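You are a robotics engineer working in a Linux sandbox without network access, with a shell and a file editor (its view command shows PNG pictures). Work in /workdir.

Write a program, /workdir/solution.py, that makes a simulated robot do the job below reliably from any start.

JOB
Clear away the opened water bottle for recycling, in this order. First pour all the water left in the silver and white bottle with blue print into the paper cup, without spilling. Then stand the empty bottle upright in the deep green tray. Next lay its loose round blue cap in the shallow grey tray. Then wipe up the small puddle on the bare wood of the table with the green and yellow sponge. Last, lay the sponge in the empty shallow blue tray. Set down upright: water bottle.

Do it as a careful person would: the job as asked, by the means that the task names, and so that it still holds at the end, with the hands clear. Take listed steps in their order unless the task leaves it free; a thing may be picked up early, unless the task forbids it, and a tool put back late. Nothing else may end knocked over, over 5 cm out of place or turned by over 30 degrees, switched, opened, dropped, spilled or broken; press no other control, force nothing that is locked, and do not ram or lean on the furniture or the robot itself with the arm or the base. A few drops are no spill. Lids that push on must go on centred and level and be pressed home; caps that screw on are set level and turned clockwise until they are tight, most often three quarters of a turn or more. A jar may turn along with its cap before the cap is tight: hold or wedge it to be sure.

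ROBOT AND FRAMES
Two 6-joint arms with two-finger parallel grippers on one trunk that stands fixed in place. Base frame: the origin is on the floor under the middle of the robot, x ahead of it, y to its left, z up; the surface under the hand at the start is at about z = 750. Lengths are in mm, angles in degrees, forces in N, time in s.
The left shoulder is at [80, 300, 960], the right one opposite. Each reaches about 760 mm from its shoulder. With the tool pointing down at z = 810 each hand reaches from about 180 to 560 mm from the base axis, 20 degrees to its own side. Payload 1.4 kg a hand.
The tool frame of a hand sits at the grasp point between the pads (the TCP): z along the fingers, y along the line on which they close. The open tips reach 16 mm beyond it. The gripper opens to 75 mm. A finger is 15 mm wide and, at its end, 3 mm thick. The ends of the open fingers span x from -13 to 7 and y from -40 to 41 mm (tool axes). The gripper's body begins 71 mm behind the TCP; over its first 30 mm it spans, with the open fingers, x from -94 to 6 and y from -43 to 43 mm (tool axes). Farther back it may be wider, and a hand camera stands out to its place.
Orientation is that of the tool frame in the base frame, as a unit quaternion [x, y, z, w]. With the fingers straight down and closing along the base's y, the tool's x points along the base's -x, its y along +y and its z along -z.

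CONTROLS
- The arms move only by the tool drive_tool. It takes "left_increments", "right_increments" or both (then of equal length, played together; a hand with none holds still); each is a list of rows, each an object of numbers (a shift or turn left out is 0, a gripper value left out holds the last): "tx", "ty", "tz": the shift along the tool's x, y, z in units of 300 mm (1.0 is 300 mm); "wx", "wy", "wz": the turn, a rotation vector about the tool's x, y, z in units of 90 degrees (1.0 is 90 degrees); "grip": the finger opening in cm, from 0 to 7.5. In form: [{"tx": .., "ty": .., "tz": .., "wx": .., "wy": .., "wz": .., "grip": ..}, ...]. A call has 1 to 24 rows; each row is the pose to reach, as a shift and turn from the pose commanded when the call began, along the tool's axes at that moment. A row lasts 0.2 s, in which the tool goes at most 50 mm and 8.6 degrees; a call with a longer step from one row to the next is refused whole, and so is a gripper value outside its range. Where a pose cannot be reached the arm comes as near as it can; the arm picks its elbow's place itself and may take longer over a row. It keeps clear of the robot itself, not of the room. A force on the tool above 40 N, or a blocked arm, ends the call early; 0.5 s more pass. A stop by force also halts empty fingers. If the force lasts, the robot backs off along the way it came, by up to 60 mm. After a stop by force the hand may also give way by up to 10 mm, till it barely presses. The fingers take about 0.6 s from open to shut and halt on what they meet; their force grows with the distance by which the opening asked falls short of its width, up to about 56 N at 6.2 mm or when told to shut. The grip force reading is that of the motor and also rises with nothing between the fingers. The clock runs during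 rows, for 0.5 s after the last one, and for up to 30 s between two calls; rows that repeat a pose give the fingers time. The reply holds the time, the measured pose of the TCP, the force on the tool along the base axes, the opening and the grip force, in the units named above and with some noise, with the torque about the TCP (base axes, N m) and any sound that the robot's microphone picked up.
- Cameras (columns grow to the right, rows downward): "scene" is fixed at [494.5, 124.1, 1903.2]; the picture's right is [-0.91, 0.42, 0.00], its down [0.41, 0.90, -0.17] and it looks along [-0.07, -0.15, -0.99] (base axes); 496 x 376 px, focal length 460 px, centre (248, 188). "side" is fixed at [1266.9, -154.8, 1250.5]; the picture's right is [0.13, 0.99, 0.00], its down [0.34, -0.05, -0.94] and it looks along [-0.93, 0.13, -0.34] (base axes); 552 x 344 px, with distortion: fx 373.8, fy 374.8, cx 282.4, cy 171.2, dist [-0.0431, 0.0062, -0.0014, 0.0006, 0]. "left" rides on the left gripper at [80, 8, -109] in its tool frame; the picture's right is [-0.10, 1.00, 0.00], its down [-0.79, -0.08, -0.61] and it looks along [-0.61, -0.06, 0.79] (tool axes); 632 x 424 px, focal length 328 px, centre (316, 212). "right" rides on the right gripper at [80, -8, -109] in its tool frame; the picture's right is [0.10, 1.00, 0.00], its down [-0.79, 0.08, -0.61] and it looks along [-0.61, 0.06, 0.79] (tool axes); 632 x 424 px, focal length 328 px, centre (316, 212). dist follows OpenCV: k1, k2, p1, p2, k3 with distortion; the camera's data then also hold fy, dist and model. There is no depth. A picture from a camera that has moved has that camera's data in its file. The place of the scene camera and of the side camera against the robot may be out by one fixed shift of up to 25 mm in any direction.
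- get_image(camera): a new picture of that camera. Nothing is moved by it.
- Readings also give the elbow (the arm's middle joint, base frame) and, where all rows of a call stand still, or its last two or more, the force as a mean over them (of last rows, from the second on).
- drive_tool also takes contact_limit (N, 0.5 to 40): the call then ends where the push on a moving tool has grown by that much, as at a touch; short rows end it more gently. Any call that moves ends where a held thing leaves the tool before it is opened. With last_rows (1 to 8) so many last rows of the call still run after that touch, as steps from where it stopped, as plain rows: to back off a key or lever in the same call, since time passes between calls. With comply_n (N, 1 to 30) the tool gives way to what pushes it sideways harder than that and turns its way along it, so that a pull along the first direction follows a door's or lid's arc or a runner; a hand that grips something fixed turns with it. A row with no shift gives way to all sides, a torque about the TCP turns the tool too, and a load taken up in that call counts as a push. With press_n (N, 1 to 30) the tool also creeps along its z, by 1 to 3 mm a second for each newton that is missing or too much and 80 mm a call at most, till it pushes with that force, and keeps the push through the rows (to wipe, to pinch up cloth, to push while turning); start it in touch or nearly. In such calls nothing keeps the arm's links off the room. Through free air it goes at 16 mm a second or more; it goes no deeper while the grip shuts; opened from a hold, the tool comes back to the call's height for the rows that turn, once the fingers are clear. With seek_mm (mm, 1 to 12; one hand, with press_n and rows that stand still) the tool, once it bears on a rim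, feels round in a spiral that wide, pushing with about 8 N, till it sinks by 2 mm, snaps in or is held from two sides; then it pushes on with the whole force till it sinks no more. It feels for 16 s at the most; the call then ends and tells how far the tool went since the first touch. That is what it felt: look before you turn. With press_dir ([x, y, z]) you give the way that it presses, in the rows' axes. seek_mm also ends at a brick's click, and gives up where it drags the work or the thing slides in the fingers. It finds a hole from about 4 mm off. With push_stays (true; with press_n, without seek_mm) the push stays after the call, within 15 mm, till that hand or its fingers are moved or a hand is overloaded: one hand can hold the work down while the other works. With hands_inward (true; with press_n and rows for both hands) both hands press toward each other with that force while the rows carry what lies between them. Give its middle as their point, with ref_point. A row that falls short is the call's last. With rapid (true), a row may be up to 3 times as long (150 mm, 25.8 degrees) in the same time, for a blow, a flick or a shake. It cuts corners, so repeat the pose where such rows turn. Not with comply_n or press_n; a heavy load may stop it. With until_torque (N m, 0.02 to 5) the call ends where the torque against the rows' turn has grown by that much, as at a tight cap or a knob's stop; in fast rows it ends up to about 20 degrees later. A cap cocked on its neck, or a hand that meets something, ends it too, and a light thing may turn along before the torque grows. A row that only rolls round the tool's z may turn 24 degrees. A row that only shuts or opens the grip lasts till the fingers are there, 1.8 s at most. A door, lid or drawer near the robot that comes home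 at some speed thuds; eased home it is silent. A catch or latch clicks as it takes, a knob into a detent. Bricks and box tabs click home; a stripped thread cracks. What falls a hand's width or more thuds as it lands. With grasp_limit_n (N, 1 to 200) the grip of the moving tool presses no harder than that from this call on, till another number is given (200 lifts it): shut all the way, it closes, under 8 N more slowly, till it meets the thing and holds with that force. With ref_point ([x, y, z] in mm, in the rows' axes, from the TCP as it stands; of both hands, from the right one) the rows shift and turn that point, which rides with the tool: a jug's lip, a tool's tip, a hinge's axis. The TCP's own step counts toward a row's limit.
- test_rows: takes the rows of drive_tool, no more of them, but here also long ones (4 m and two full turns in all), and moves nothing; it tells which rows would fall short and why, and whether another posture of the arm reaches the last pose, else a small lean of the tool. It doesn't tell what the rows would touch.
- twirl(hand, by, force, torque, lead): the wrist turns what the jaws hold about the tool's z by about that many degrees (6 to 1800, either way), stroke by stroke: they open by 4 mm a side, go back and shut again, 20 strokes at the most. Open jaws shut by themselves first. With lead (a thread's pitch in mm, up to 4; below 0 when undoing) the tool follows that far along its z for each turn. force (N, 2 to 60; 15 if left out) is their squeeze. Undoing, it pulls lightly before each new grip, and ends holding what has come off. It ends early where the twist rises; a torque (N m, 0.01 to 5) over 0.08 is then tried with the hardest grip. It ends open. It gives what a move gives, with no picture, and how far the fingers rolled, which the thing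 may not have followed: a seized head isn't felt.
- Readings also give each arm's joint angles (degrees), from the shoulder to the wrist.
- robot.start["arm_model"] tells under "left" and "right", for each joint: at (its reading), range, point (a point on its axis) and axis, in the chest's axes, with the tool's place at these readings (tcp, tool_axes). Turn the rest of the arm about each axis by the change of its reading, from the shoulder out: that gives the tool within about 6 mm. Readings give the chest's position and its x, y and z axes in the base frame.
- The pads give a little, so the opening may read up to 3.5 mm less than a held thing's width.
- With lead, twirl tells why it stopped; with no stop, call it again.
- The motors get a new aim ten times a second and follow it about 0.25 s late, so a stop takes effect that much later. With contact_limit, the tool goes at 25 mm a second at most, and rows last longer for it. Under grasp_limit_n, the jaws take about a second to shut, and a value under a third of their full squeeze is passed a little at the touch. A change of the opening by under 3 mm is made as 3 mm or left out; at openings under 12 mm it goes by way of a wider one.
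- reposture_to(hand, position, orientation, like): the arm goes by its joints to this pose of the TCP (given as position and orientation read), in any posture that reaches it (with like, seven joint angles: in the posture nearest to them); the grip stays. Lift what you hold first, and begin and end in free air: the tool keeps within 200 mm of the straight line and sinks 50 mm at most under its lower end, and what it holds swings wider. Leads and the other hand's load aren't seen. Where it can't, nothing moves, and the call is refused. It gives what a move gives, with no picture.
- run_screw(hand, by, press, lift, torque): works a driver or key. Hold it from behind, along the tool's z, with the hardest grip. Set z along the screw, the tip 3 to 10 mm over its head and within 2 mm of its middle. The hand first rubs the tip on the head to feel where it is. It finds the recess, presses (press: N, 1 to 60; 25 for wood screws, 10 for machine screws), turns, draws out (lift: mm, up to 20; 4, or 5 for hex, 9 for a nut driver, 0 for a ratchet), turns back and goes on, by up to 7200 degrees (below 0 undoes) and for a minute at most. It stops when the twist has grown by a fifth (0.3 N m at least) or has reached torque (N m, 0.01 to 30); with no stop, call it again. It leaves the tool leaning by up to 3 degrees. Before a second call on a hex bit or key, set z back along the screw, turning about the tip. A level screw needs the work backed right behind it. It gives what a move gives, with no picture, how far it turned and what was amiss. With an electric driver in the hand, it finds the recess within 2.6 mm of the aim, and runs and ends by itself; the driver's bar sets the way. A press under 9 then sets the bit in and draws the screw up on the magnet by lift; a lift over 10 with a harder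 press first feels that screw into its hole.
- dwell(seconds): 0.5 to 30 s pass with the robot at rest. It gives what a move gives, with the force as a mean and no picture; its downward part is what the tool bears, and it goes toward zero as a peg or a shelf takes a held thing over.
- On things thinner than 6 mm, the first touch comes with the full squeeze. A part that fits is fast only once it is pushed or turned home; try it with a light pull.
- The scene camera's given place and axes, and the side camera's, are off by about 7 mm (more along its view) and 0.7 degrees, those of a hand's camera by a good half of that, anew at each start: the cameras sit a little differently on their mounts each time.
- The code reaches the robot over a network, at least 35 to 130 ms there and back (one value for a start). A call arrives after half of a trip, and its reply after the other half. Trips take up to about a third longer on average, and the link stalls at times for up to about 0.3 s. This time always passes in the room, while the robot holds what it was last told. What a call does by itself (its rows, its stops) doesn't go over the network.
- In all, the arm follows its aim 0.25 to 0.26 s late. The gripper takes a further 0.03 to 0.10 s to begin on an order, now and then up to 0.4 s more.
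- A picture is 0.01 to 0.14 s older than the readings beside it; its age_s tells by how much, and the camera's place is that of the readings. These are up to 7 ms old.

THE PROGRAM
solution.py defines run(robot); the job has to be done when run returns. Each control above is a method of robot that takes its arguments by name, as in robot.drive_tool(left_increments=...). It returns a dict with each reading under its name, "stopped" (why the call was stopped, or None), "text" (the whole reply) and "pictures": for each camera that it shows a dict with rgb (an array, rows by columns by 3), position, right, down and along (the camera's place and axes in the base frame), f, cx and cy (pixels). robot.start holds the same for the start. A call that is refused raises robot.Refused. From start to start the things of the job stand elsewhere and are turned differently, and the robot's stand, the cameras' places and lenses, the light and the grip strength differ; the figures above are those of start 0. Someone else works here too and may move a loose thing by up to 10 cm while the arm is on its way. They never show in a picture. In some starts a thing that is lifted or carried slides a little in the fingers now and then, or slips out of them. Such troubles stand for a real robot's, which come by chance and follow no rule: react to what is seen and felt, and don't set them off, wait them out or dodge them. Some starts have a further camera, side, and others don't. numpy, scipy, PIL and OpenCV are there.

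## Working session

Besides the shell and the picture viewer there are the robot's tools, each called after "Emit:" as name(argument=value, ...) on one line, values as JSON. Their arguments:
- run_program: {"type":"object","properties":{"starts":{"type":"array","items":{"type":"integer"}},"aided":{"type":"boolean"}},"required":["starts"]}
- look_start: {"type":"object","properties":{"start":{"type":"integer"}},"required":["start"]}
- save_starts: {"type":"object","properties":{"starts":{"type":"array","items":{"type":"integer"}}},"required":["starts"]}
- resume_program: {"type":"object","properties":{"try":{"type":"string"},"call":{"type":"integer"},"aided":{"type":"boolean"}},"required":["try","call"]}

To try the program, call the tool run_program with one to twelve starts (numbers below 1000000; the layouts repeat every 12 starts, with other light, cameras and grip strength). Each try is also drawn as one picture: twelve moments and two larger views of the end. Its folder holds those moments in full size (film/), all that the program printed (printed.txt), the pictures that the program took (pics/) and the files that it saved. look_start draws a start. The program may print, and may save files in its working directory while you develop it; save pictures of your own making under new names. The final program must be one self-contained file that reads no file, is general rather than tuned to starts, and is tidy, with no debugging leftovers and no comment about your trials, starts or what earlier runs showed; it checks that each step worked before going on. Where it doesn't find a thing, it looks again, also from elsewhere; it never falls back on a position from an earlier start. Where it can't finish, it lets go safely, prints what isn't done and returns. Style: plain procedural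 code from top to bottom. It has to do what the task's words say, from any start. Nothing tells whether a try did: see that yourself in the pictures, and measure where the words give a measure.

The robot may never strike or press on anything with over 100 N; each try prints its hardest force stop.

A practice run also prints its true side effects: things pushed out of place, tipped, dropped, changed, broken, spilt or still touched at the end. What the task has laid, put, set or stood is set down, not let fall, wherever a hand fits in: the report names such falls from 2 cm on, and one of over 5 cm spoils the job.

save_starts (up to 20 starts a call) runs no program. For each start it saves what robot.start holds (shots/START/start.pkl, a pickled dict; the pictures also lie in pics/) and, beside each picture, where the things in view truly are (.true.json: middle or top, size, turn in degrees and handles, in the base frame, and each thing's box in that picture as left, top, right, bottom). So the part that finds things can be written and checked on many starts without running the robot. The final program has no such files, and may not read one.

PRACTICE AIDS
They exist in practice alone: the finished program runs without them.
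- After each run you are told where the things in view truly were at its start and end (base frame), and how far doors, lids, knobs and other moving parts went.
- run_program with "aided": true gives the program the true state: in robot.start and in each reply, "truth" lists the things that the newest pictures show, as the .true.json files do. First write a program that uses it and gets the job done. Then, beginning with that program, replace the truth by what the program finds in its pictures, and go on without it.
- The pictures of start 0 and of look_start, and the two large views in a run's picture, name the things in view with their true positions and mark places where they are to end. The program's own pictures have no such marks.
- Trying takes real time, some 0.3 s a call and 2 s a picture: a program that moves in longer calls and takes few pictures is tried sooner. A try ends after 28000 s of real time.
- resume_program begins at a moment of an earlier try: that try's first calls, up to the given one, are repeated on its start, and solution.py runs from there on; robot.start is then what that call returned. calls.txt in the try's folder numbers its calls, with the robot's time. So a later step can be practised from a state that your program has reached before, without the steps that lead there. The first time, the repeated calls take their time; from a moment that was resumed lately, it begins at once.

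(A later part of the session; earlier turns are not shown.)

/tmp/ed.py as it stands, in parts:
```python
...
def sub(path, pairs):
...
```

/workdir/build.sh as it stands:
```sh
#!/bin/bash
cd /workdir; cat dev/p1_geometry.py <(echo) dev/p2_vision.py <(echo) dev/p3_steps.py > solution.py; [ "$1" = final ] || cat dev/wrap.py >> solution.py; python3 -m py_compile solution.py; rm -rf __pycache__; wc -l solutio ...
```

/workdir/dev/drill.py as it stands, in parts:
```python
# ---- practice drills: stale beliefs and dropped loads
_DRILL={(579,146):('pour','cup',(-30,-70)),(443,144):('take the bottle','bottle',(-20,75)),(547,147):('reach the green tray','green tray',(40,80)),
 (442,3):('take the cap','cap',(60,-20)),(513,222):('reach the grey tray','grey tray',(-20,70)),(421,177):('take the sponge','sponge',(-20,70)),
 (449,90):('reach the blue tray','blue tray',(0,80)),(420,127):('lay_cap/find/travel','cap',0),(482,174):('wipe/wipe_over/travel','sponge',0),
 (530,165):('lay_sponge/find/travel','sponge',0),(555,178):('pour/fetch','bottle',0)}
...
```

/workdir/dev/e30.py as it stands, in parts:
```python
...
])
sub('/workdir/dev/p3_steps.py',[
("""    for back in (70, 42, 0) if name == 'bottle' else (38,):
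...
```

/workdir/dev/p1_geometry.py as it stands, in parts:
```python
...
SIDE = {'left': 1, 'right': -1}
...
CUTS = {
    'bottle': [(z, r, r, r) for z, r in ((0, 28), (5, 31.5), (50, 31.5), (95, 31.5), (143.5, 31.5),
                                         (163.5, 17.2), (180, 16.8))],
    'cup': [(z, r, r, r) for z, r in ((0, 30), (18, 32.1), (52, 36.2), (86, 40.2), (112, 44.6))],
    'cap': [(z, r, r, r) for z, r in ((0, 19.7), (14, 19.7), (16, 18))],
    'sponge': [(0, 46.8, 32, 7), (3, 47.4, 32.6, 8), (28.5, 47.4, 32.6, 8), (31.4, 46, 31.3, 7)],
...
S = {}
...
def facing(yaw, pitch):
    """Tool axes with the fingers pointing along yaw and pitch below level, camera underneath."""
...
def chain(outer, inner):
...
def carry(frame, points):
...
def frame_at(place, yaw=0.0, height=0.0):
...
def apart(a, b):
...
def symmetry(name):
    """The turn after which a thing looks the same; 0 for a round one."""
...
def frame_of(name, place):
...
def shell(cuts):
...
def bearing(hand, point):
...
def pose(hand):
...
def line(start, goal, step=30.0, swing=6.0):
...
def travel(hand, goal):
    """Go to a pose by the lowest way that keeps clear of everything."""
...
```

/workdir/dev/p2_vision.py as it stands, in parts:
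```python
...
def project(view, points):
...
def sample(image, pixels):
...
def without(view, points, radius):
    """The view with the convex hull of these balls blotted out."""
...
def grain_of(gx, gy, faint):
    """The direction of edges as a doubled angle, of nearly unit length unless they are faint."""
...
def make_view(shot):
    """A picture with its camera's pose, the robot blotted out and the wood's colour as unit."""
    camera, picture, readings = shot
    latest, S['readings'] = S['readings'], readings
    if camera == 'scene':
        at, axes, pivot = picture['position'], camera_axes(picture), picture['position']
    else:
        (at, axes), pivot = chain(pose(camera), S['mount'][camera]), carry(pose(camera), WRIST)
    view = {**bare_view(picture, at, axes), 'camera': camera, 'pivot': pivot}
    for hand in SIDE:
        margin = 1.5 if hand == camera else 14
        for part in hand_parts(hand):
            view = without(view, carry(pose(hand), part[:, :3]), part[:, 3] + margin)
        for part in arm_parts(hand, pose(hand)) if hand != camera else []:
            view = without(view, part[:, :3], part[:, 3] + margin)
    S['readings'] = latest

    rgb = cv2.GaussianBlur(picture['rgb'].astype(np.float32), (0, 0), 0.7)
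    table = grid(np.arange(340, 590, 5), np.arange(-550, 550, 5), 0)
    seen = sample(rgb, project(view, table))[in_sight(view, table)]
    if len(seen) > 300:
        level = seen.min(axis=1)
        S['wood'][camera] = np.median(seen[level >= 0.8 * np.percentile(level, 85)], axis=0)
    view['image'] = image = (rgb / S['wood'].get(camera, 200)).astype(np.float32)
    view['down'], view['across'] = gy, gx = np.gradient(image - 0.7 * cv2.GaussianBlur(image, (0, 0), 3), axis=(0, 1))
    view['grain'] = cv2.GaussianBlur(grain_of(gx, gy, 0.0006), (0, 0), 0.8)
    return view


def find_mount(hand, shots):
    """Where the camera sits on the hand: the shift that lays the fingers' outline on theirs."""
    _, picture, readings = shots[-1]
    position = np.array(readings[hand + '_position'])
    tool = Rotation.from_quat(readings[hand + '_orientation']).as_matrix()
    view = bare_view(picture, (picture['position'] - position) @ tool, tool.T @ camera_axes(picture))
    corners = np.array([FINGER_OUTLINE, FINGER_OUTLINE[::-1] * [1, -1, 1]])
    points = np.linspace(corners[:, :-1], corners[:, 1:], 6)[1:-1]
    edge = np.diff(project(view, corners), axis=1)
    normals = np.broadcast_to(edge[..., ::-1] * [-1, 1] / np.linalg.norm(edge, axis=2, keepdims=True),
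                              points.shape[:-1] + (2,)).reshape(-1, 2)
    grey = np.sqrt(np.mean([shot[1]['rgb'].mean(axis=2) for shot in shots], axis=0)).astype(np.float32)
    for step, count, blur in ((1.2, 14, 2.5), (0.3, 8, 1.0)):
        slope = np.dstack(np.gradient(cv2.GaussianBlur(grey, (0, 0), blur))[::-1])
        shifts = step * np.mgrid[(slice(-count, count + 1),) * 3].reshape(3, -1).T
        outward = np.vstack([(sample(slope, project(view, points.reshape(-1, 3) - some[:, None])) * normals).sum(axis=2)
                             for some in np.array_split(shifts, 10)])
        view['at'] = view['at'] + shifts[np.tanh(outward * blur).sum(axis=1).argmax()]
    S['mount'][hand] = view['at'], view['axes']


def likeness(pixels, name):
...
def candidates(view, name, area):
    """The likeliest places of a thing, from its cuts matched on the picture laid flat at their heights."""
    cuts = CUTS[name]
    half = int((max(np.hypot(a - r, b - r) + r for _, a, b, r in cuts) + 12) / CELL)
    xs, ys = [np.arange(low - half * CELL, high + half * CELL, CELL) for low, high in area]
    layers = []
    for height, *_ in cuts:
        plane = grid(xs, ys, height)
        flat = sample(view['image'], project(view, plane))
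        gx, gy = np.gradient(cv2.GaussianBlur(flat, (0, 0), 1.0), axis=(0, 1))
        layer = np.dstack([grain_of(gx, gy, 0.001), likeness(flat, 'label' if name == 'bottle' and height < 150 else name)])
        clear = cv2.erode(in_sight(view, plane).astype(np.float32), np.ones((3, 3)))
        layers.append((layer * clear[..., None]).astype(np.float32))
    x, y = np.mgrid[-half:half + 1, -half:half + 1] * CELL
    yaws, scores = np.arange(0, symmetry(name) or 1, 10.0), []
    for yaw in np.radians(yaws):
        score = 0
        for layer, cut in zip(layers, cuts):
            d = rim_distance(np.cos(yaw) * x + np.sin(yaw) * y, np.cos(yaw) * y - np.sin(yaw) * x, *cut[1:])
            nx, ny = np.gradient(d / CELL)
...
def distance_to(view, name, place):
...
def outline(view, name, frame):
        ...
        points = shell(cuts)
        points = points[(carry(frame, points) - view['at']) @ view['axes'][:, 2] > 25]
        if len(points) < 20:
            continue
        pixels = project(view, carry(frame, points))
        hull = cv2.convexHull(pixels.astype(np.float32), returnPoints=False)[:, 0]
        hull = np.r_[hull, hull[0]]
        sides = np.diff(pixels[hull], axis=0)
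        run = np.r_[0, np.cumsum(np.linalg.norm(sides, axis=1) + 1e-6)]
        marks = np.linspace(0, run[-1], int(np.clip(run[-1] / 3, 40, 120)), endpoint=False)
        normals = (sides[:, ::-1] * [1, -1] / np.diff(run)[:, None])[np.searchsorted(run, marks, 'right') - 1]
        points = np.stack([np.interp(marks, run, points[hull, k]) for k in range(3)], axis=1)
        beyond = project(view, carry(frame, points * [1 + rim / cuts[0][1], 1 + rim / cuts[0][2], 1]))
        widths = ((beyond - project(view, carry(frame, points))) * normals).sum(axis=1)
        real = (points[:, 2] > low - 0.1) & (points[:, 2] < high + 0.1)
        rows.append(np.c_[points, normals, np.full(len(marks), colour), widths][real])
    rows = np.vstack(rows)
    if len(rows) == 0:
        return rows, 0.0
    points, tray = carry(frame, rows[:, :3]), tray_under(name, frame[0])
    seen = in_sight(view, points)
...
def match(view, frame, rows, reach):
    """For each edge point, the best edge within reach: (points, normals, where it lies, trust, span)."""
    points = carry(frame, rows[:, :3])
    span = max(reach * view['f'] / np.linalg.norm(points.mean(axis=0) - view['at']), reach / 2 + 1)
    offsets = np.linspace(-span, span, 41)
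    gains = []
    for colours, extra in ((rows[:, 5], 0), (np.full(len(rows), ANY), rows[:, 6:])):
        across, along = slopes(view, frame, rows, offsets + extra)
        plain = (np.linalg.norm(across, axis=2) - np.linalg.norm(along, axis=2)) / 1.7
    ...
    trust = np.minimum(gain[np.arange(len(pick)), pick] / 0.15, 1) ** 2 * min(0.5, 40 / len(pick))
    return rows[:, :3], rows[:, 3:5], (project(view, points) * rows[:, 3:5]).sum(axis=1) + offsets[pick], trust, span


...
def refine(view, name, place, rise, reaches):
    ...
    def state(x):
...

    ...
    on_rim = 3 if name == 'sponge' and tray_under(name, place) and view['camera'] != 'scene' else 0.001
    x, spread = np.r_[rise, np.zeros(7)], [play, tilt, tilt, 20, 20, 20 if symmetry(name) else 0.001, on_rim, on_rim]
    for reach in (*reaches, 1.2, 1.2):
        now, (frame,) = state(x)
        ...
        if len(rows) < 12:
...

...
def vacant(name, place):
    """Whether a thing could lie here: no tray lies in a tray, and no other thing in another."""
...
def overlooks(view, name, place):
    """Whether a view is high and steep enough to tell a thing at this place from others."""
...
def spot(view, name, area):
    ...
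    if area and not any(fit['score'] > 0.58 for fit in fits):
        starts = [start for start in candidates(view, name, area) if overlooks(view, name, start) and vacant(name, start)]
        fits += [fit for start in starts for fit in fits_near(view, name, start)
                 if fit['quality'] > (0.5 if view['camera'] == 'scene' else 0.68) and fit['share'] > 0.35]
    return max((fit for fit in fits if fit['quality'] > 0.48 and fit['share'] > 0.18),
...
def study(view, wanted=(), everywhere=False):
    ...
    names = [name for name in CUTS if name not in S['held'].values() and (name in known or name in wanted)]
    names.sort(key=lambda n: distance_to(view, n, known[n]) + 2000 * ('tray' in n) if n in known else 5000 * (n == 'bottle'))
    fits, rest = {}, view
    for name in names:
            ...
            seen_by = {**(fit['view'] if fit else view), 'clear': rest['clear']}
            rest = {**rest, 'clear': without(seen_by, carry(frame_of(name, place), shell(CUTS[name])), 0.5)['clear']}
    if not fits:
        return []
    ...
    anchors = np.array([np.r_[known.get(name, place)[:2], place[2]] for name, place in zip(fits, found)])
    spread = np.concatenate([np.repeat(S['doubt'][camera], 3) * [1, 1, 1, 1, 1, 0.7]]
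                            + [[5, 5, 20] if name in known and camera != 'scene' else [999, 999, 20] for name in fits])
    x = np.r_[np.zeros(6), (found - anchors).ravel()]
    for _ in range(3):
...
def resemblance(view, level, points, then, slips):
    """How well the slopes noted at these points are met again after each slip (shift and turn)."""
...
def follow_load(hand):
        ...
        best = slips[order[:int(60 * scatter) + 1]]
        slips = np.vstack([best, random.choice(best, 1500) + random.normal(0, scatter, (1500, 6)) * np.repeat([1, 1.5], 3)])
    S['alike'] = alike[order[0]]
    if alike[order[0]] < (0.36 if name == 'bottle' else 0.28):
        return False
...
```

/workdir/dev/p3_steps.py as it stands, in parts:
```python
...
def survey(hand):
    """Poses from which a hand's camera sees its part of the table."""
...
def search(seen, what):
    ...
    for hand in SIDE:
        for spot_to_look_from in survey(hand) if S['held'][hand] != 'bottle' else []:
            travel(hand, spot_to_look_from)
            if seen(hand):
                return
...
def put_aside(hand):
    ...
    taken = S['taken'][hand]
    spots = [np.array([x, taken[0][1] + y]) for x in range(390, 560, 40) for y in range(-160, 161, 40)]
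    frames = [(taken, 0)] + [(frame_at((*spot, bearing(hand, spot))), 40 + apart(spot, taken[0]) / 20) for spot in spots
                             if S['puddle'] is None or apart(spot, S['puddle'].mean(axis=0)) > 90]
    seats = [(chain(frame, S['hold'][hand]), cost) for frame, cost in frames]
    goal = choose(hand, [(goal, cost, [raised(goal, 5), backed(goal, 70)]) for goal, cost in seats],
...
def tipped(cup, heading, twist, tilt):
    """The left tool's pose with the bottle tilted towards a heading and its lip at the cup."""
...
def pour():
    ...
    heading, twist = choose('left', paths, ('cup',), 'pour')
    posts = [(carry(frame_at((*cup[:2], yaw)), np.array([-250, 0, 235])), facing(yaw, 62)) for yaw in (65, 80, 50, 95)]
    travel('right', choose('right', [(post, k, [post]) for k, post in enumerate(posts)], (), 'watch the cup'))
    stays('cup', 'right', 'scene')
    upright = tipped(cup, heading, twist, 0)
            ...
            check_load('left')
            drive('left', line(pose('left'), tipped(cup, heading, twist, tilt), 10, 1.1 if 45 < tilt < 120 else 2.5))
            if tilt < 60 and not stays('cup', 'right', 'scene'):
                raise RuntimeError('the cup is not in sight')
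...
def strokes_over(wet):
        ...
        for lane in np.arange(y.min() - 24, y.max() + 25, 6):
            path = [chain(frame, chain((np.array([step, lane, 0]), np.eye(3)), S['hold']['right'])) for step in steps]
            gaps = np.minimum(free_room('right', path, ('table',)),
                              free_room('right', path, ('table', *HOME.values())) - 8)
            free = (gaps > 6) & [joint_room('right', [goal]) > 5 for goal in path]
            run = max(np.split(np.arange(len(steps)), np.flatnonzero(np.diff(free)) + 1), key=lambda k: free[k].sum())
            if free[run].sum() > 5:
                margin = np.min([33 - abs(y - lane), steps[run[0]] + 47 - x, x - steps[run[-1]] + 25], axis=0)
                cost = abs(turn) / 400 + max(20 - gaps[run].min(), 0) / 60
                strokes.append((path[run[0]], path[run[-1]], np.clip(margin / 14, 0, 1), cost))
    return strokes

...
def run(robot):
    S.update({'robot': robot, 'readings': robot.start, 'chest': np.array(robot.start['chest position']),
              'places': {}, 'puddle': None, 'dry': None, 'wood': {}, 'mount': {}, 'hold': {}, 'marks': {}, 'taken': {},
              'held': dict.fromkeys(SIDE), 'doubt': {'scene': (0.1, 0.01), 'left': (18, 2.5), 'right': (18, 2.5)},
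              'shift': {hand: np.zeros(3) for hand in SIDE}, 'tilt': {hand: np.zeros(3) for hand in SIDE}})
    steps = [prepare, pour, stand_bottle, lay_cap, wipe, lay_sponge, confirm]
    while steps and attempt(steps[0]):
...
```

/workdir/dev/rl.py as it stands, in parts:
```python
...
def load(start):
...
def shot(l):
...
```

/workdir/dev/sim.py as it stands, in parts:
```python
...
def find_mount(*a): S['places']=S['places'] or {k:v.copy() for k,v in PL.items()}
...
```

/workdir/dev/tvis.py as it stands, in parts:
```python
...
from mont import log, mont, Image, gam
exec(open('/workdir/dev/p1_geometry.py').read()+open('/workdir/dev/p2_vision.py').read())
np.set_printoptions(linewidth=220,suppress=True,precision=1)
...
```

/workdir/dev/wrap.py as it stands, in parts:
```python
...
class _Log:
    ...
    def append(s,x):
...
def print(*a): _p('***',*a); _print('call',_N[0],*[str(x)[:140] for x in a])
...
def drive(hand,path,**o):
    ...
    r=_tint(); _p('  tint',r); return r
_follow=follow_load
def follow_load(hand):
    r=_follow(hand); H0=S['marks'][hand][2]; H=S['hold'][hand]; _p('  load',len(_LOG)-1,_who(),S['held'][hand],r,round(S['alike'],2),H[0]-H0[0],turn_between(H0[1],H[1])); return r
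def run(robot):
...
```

```bash
cd /workdir && cat > dev/e31.py <<'E'
from ed import sub
sub('/workdir/dev/p2_vision.py',[
("""    view['down'], view['across'] = gy, gx = np.gradient(image - 0.7 * cv2.GaussianBlur(image, (0, 0), 3), axis=(0, 1))
    view['grain'] = cv2.GaussianBlur(grain_of(gx, gy, 0.0006), (0, 0), 0.8)
""","""    view['down'], view['across'] = np.gradient(image - 0.7 * cv2.GaussianBlur(image, (0, 0), 3), axis=(0, 1))
    view['grain'] = cv2.GaussianBlur(grain_of(view['across'], view['down'], 0.0006), (0, 0), 0.8)
"""),
("""    points = np.linspace(corners[:, :-1], corners[:, 1:], 6)[1:-1]
    edge = np.diff(project(view, corners), axis=1)
    normals = np.broadcast_to(edge[..., ::-1] * [-1, 1] / np.linalg.norm(edge, axis=2, keepdims=True),
                              points.shape[:-1] + (2,)).reshape(-1, 2)
""","""    points = np.linspace(corners[:, :-1], corners[:, 1:], 6)[1:-1].reshape(-1, 3)
    edge = np.diff(project(view, corners), axis=1).reshape(-1, 2)
    normals = np.tile(edge[:, ::-1] * [-1, 1] / np.linalg.norm(edge, axis=1, keepdims=True), (4, 1))
"""),
("""        outward = np.vstack([(sample(slope, project(view, points.reshape(-1, 3) - some[:, None])) * normals).sum(axis=2)
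                             for some in np.array_split(shifts, 10)])
        view['at'] = view['at'] + shifts[np.tanh(outward * blur).sum(axis=1).argmax()]
""","""        rise = np.vstack([(sample(slope, project(view, points - some[:, None])) * normals).sum(axis=2)
                          for some in np.array_split(shifts, 10)])
        view['at'] = view['at'] + shifts[np.tanh(rise * blur).sum(axis=1).argmax()]
"""),
("""        layer = np.dstack([grain_of(gx, gy, 0.001), likeness(flat, 'label' if name == 'bottle' and height < 150 else name)])
""","""        surface = 'label' if name == 'bottle' and height < 150 else name
        layer = np.dstack([grain_of(gx, gy, 0.001), likeness(flat, surface)])
"""),
("""        run = np.r_[0, np.cumsum(np.linalg.norm(sides, axis=1) + 1e-6)]
        marks = np.linspace(0, run[-1], int(np.clip(run[-1] / 3, 40, 120)), endpoint=False)
        normals = (sides[:, ::-1] * [1, -1] / np.diff(run)[:, None])[np.searchsorted(run, marks, 'right') - 1]
        points = np.stack([np.interp(marks, run, points[hull, k]) for k in range(3)], axis=1)
""","""        way = np.r_[0, np.cumsum(np.linalg.norm(sides, axis=1) + 1e-6)]
        marks = np.linspace(0, way[-1], int(np.clip(way[-1] / 3, 40, 120)), endpoint=False)
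        normals = (sides[:, ::-1] * [1, -1] / np.diff(way)[:, None])[np.searchsorted(way, marks, 'right') - 1]
        points = np.stack([np.interp(marks, way, points[hull, k]) for k in range(3)], axis=1)
"""),
("""    return rows[:, :3], rows[:, 3:5], (project(view, points) * rows[:, 3:5]).sum(axis=1) + offsets[pick], trust, span
""","""    target = (project(view, points) * rows[:, 3:5]).sum(axis=1) + offsets[pick]
    return rows[:, :3], rows[:, 3:5], target, trust, span
"""),
("""    x, spread = np.r_[rise, np.zeros(7)], [play, tilt, tilt, 20, 20, 20 if symmetry(name) else 0.001, on_rim, on_rim]
""","""    spread = [play, tilt, tilt, 20, 20, 20 if symmetry(name) else 0.001, on_rim, on_rim]
    x = np.r_[rise, np.zeros(7)]
"""),
("""        starts = [start for start in candidates(view, name, area) if overlooks(view, name, start) and vacant(name, start)]
""","""        starts = [start for start in candidates(view, name, area)
                  if overlooks(view, name, start) and vacant(name, start)]
"""),
("""    names.sort(key=lambda n: distance_to(view, n, known[n]) + 2000 * ('tray' in n) if n in known else 5000 * (n == 'bottle'))
""","""    names.sort(key=lambda name: distance_to(view, name, known[name]) + 2000 * ('tray' in name)
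               if name in known else 5000 * (name == 'bottle'))
"""),
("""            rest = {**rest, 'clear': without(seen_by, carry(frame_of(name, place), shell(CUTS[name])), 0.5)['clear']}
""","""            body = carry(frame_of(name, place), shell(CUTS[name]))
            rest = {**rest, 'clear': without(seen_by, body, 0.5)['clear']}
"""),
("""    spread = np.concatenate([np.repeat(S['doubt'][camera], 3) * [1, 1, 1, 1, 1, 0.7]]
                            + [[5, 5, 20] if name in known and camera != 'scene' else [999, 999, 20] for name in fits])
""","""    leeway = [[5, 5, 20] if name in known and camera != 'scene' else [999, 999, 20] for name in fits]
    spread = np.concatenate([np.repeat(S['doubt'][camera], 3) * [1, 1, 1, 1, 1, 0.7], *leeway])
"""),
("""        slips = np.vstack([best, random.choice(best, 1500) + random.normal(0, scatter, (1500, 6)) * np.repeat([1, 1.5], 3)])
    S['alike'] = alike[order[0]]
""","""        trials = random.choice(best, 1500) + random.normal(0, scatter, (1500, 6)) * np.repeat([1, 1.5], 3)
        slips = np.vstack([best, trials])
"""),
])
sub('/workdir/dev/p3_steps.py',[
("""        for spot_to_look_from in survey(hand) if S['held'][hand] != 'bottle' else []:
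            travel(hand, spot_to_look_from)
""","""        for lookout in survey(hand) if S['held'][hand] != 'bottle' else []:
            travel(hand, lookout)
"""),
("""    spots = [np.array([x, taken[0][1] + y]) for x in range(390, 560, 40) for y in range(-160, 161, 40)]
    frames = [(taken, 0)] + [(frame_at((*spot, bearing(hand, spot))), 40 + apart(spot, taken[0]) / 20) for spot in spots
                             if S['puddle'] is None or apart(spot, S['puddle'].mean(axis=0)) > 90]
""","""    sites = [np.array([x, taken[0][1] + y]) for x in range(390, 560, 40) for y in range(-160, 161, 40)]
    dry = [site for site in sites if S['puddle'] is None or apart(site, S['puddle'].mean(axis=0)) > 90]
    frames = [(taken, 0)] + [(frame_at((*site, bearing(hand, site))), 40 + apart(site, taken[0]) / 20)
                             for site in dry]
"""),
("""    posts = [(carry(frame_at((*cup[:2], yaw)), np.array([-250, 0, 235])), facing(yaw, 62)) for yaw in (65, 80, 50, 95)]
""","""    posts = [(carry(frame_at((*cup[:2], yaw)), np.array([-250, 0, 235])), facing(yaw, 62))
             for yaw in (65, 80, 50, 95)]
"""),
("""            drive('left', line(pose('left'), tipped(cup, heading, twist, tilt), 10, 1.1 if 45 < tilt < 120 else 2.5))
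""","""            swing = 1.1 if 45 < tilt < 120 else 2.5
            drive('left', line(pose('left'), tipped(cup, heading, twist, tilt), 10, swing))
"""),
("""            path = [chain(frame, chain((np.array([step, lane, 0]), np.eye(3)), S['hold']['right'])) for step in steps]
""","""            path = [chain((carry(frame, np.array([step, lane, 0])), frame[1]), S['hold']['right'])
                    for step in steps]
"""),
("""            run = max(np.split(np.arange(len(steps)), np.flatnonzero(np.diff(free)) + 1), key=lambda k: free[k].sum())
            if free[run].sum() > 5:
                margin = np.min([33 - abs(y - lane), steps[run[0]] + 47 - x, x - steps[run[-1]] + 25], axis=0)
                cost = abs(turn) / 400 + max(20 - gaps[run].min(), 0) / 60
                strokes.append((path[run[0]], path[run[-1]], np.clip(margin / 14, 0, 1), cost))
""","""            parts = np.split(np.arange(len(steps)), np.flatnonzero(np.diff(free)) + 1)
            part = max(parts, key=lambda indices: free[indices].sum())
            if free[part].sum() > 5:
                first, last = part[0], part[-1]
                margin = np.min([33 - abs(y - lane), steps[first] + 47 - x, x - steps[last] + 25], axis=0)
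                cost = abs(turn) / 400 + max(20 - gaps[part].min(), 0) / 60
                strokes.append((path[first], path[last], np.clip(margin / 14, 0, 1), cost))
"""),
("""    S.update({'robot': robot, 'readings': robot.start, 'chest': np.array(robot.start['chest position']),
              'places': {}, 'puddle': None, 'dry': None, 'wood': {}, 'mount': {}, 'hold': {}, 'marks': {}, 'taken': {},
              'held': dict.fromkeys(SIDE), 'doubt': {'scene': (0.1, 0.01), 'left': (18, 2.5), 'right': (18, 2.5)},
              'shift': {hand: np.zeros(3) for hand in SIDE}, 'tilt': {hand: np.zeros(3) for hand in SIDE}})
""","""    S.update(robot=robot, readings=robot.start, chest=np.array(robot.start['chest position']))
    # Where the things lie, the puddle's rim, the empty cup's tint, and the wood's colour in each camera.
    S.update(places={}, puddle=None, dry=None, wood={})
    # For each hand: what it holds, the tool's pose on that, edges noted on it, and where it was taken.
    S.update(held=dict.fromkeys(SIDE), hold={}, marks={}, taken={})
    # How the hand cameras are mounted, how far each hand is off its readings, and how unsure that is.
    S.update(mount={}, shift=dict.fromkeys(SIDE, np.zeros(3)), tilt=dict.fromkeys(SIDE, np.zeros(3)),
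             doubt={'scene': (0.1, 0.01), 'left': (18, 2.5), 'right': (18, 2.5)})
"""),
])
sub('/workdir/dev/wrap.py',[
("_follow=follow_load\n","_follow=follow_load; _res=resemblance; _A=[0]\ndef resemblance(v,level,p,t,sl):\n    r=_res(v,level,p,t,sl); _A[0]=max(_A[0],r.max()) if level==2 else 0; return r\n"),
("round(S['alike'],2)","round(float(_A[0]),2)"),
])
sub('/workdir/dev/drill.py',[("'reach the green tray'","'get at the green tray'"),("'reach the grey tray'","'get at the grey tray'"),("'reach the blue tray'","'get at the blue tray'")])
E
./py dev/e31.py && ./py dev/sim.py 0 | grep -v "All done" | sed 's/room {[^}]*}//' | cut -c1-160; cat > dev/tmount.py <<'E'
from rl import *
L=load('011_start121'); ref=L[12]['S']['mount']
for h,ii in (('left',[i for i,l in enumerate(L[:8]) if l['camera']=='left']),('right',[i for i,l in enumerate(L[:8]) if l['camera']=='right'])):
    sh=[shot(L[i]) for i in ii]; find_mount(h,[sh[2],sh[0],sh[1]]); print(h,ii,S['mount'][h][0],ref[h][0])
E
./py dev/tmount.py; awk 'length>114 {print FILENAME":"FNR": "length}' dev/p?_*.py
```

```text
0  rows 758  {'pour': 16, 'tilt': 5, 'wipe': 25, 'lay_sponge': -11} cover 1.0 3
1  rows 784  {'pour': 16, 'tilt': 4, 'lay_cap': 24, 'lay_sponge': -11} cover 1.0 3
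2  rows 793  {'pour': 16, 'tilt': 8, 'wipeT': 16, 'wipe': 10, 'lay_sponge': -11} cover 1.0 3
3  rows 801  {'pour': 13, 'tilt': 2, 'lay_cap': 20, 'wipe': 19, 'lay_sponge': -11} cover 1.0 3
4  rows 788  {'pour': 16, 'tilt': 6, 'wipe': 25, 'lay_sponge': -11} cover 1.0 3
5  rows 788  {'pour': 16, 'tilt': 4, 'wipeT': 22, 'wipe': 18, 'lay_sponge': -11} cover 1.0 3
6  rows 794  {'pour': 16, 'tilt': 4, 'lay_sponge': -11} cover 1.0 3
7  rows 755  {'pour': 16, 'tilt': 6, 'lay_cap': 22, 'wipe': 20, 'lay_sponge': -11} cover 1.0 3
8  rows 786  {'pour': 16, 'tilt': 4, 'wipe': 12, 'lay_sponge': -11} cover 1.0 3
9  rows 765  {'pour': 16, 'tilt': 6, 'wipe': 12, 'lay_sponge': -11} cover 1.0 3
10  rows 766  {'pour': 16, 'tilt': 5, 'wipe': 20, 'lay_sponge': -11} cover 1.0 3
11  rows 751  {'pour': 16, 'tilt': 5, 'lay_sponge': -11} cover 1.0 3
left [0, 2, 3] [  76.2    7.  -109.1] [  76.2    7.  -109.1]
right [1, 4, 5] [  80.2  -12.  -112.9] [  80.2  -12.  -112.9]
dev/p1_geometry.py:357: 116
dev/p2_vision.py:162: 115
dev/p2_vision.py:249: 115
```

```bash
cd /workdir && ./build.sh && df -h /workdir | tail -1 && du -sh runs
```

```text
1458 solution.py
/dev/vda        252G  6.2G   75G   8% /
3.7G	runs
```

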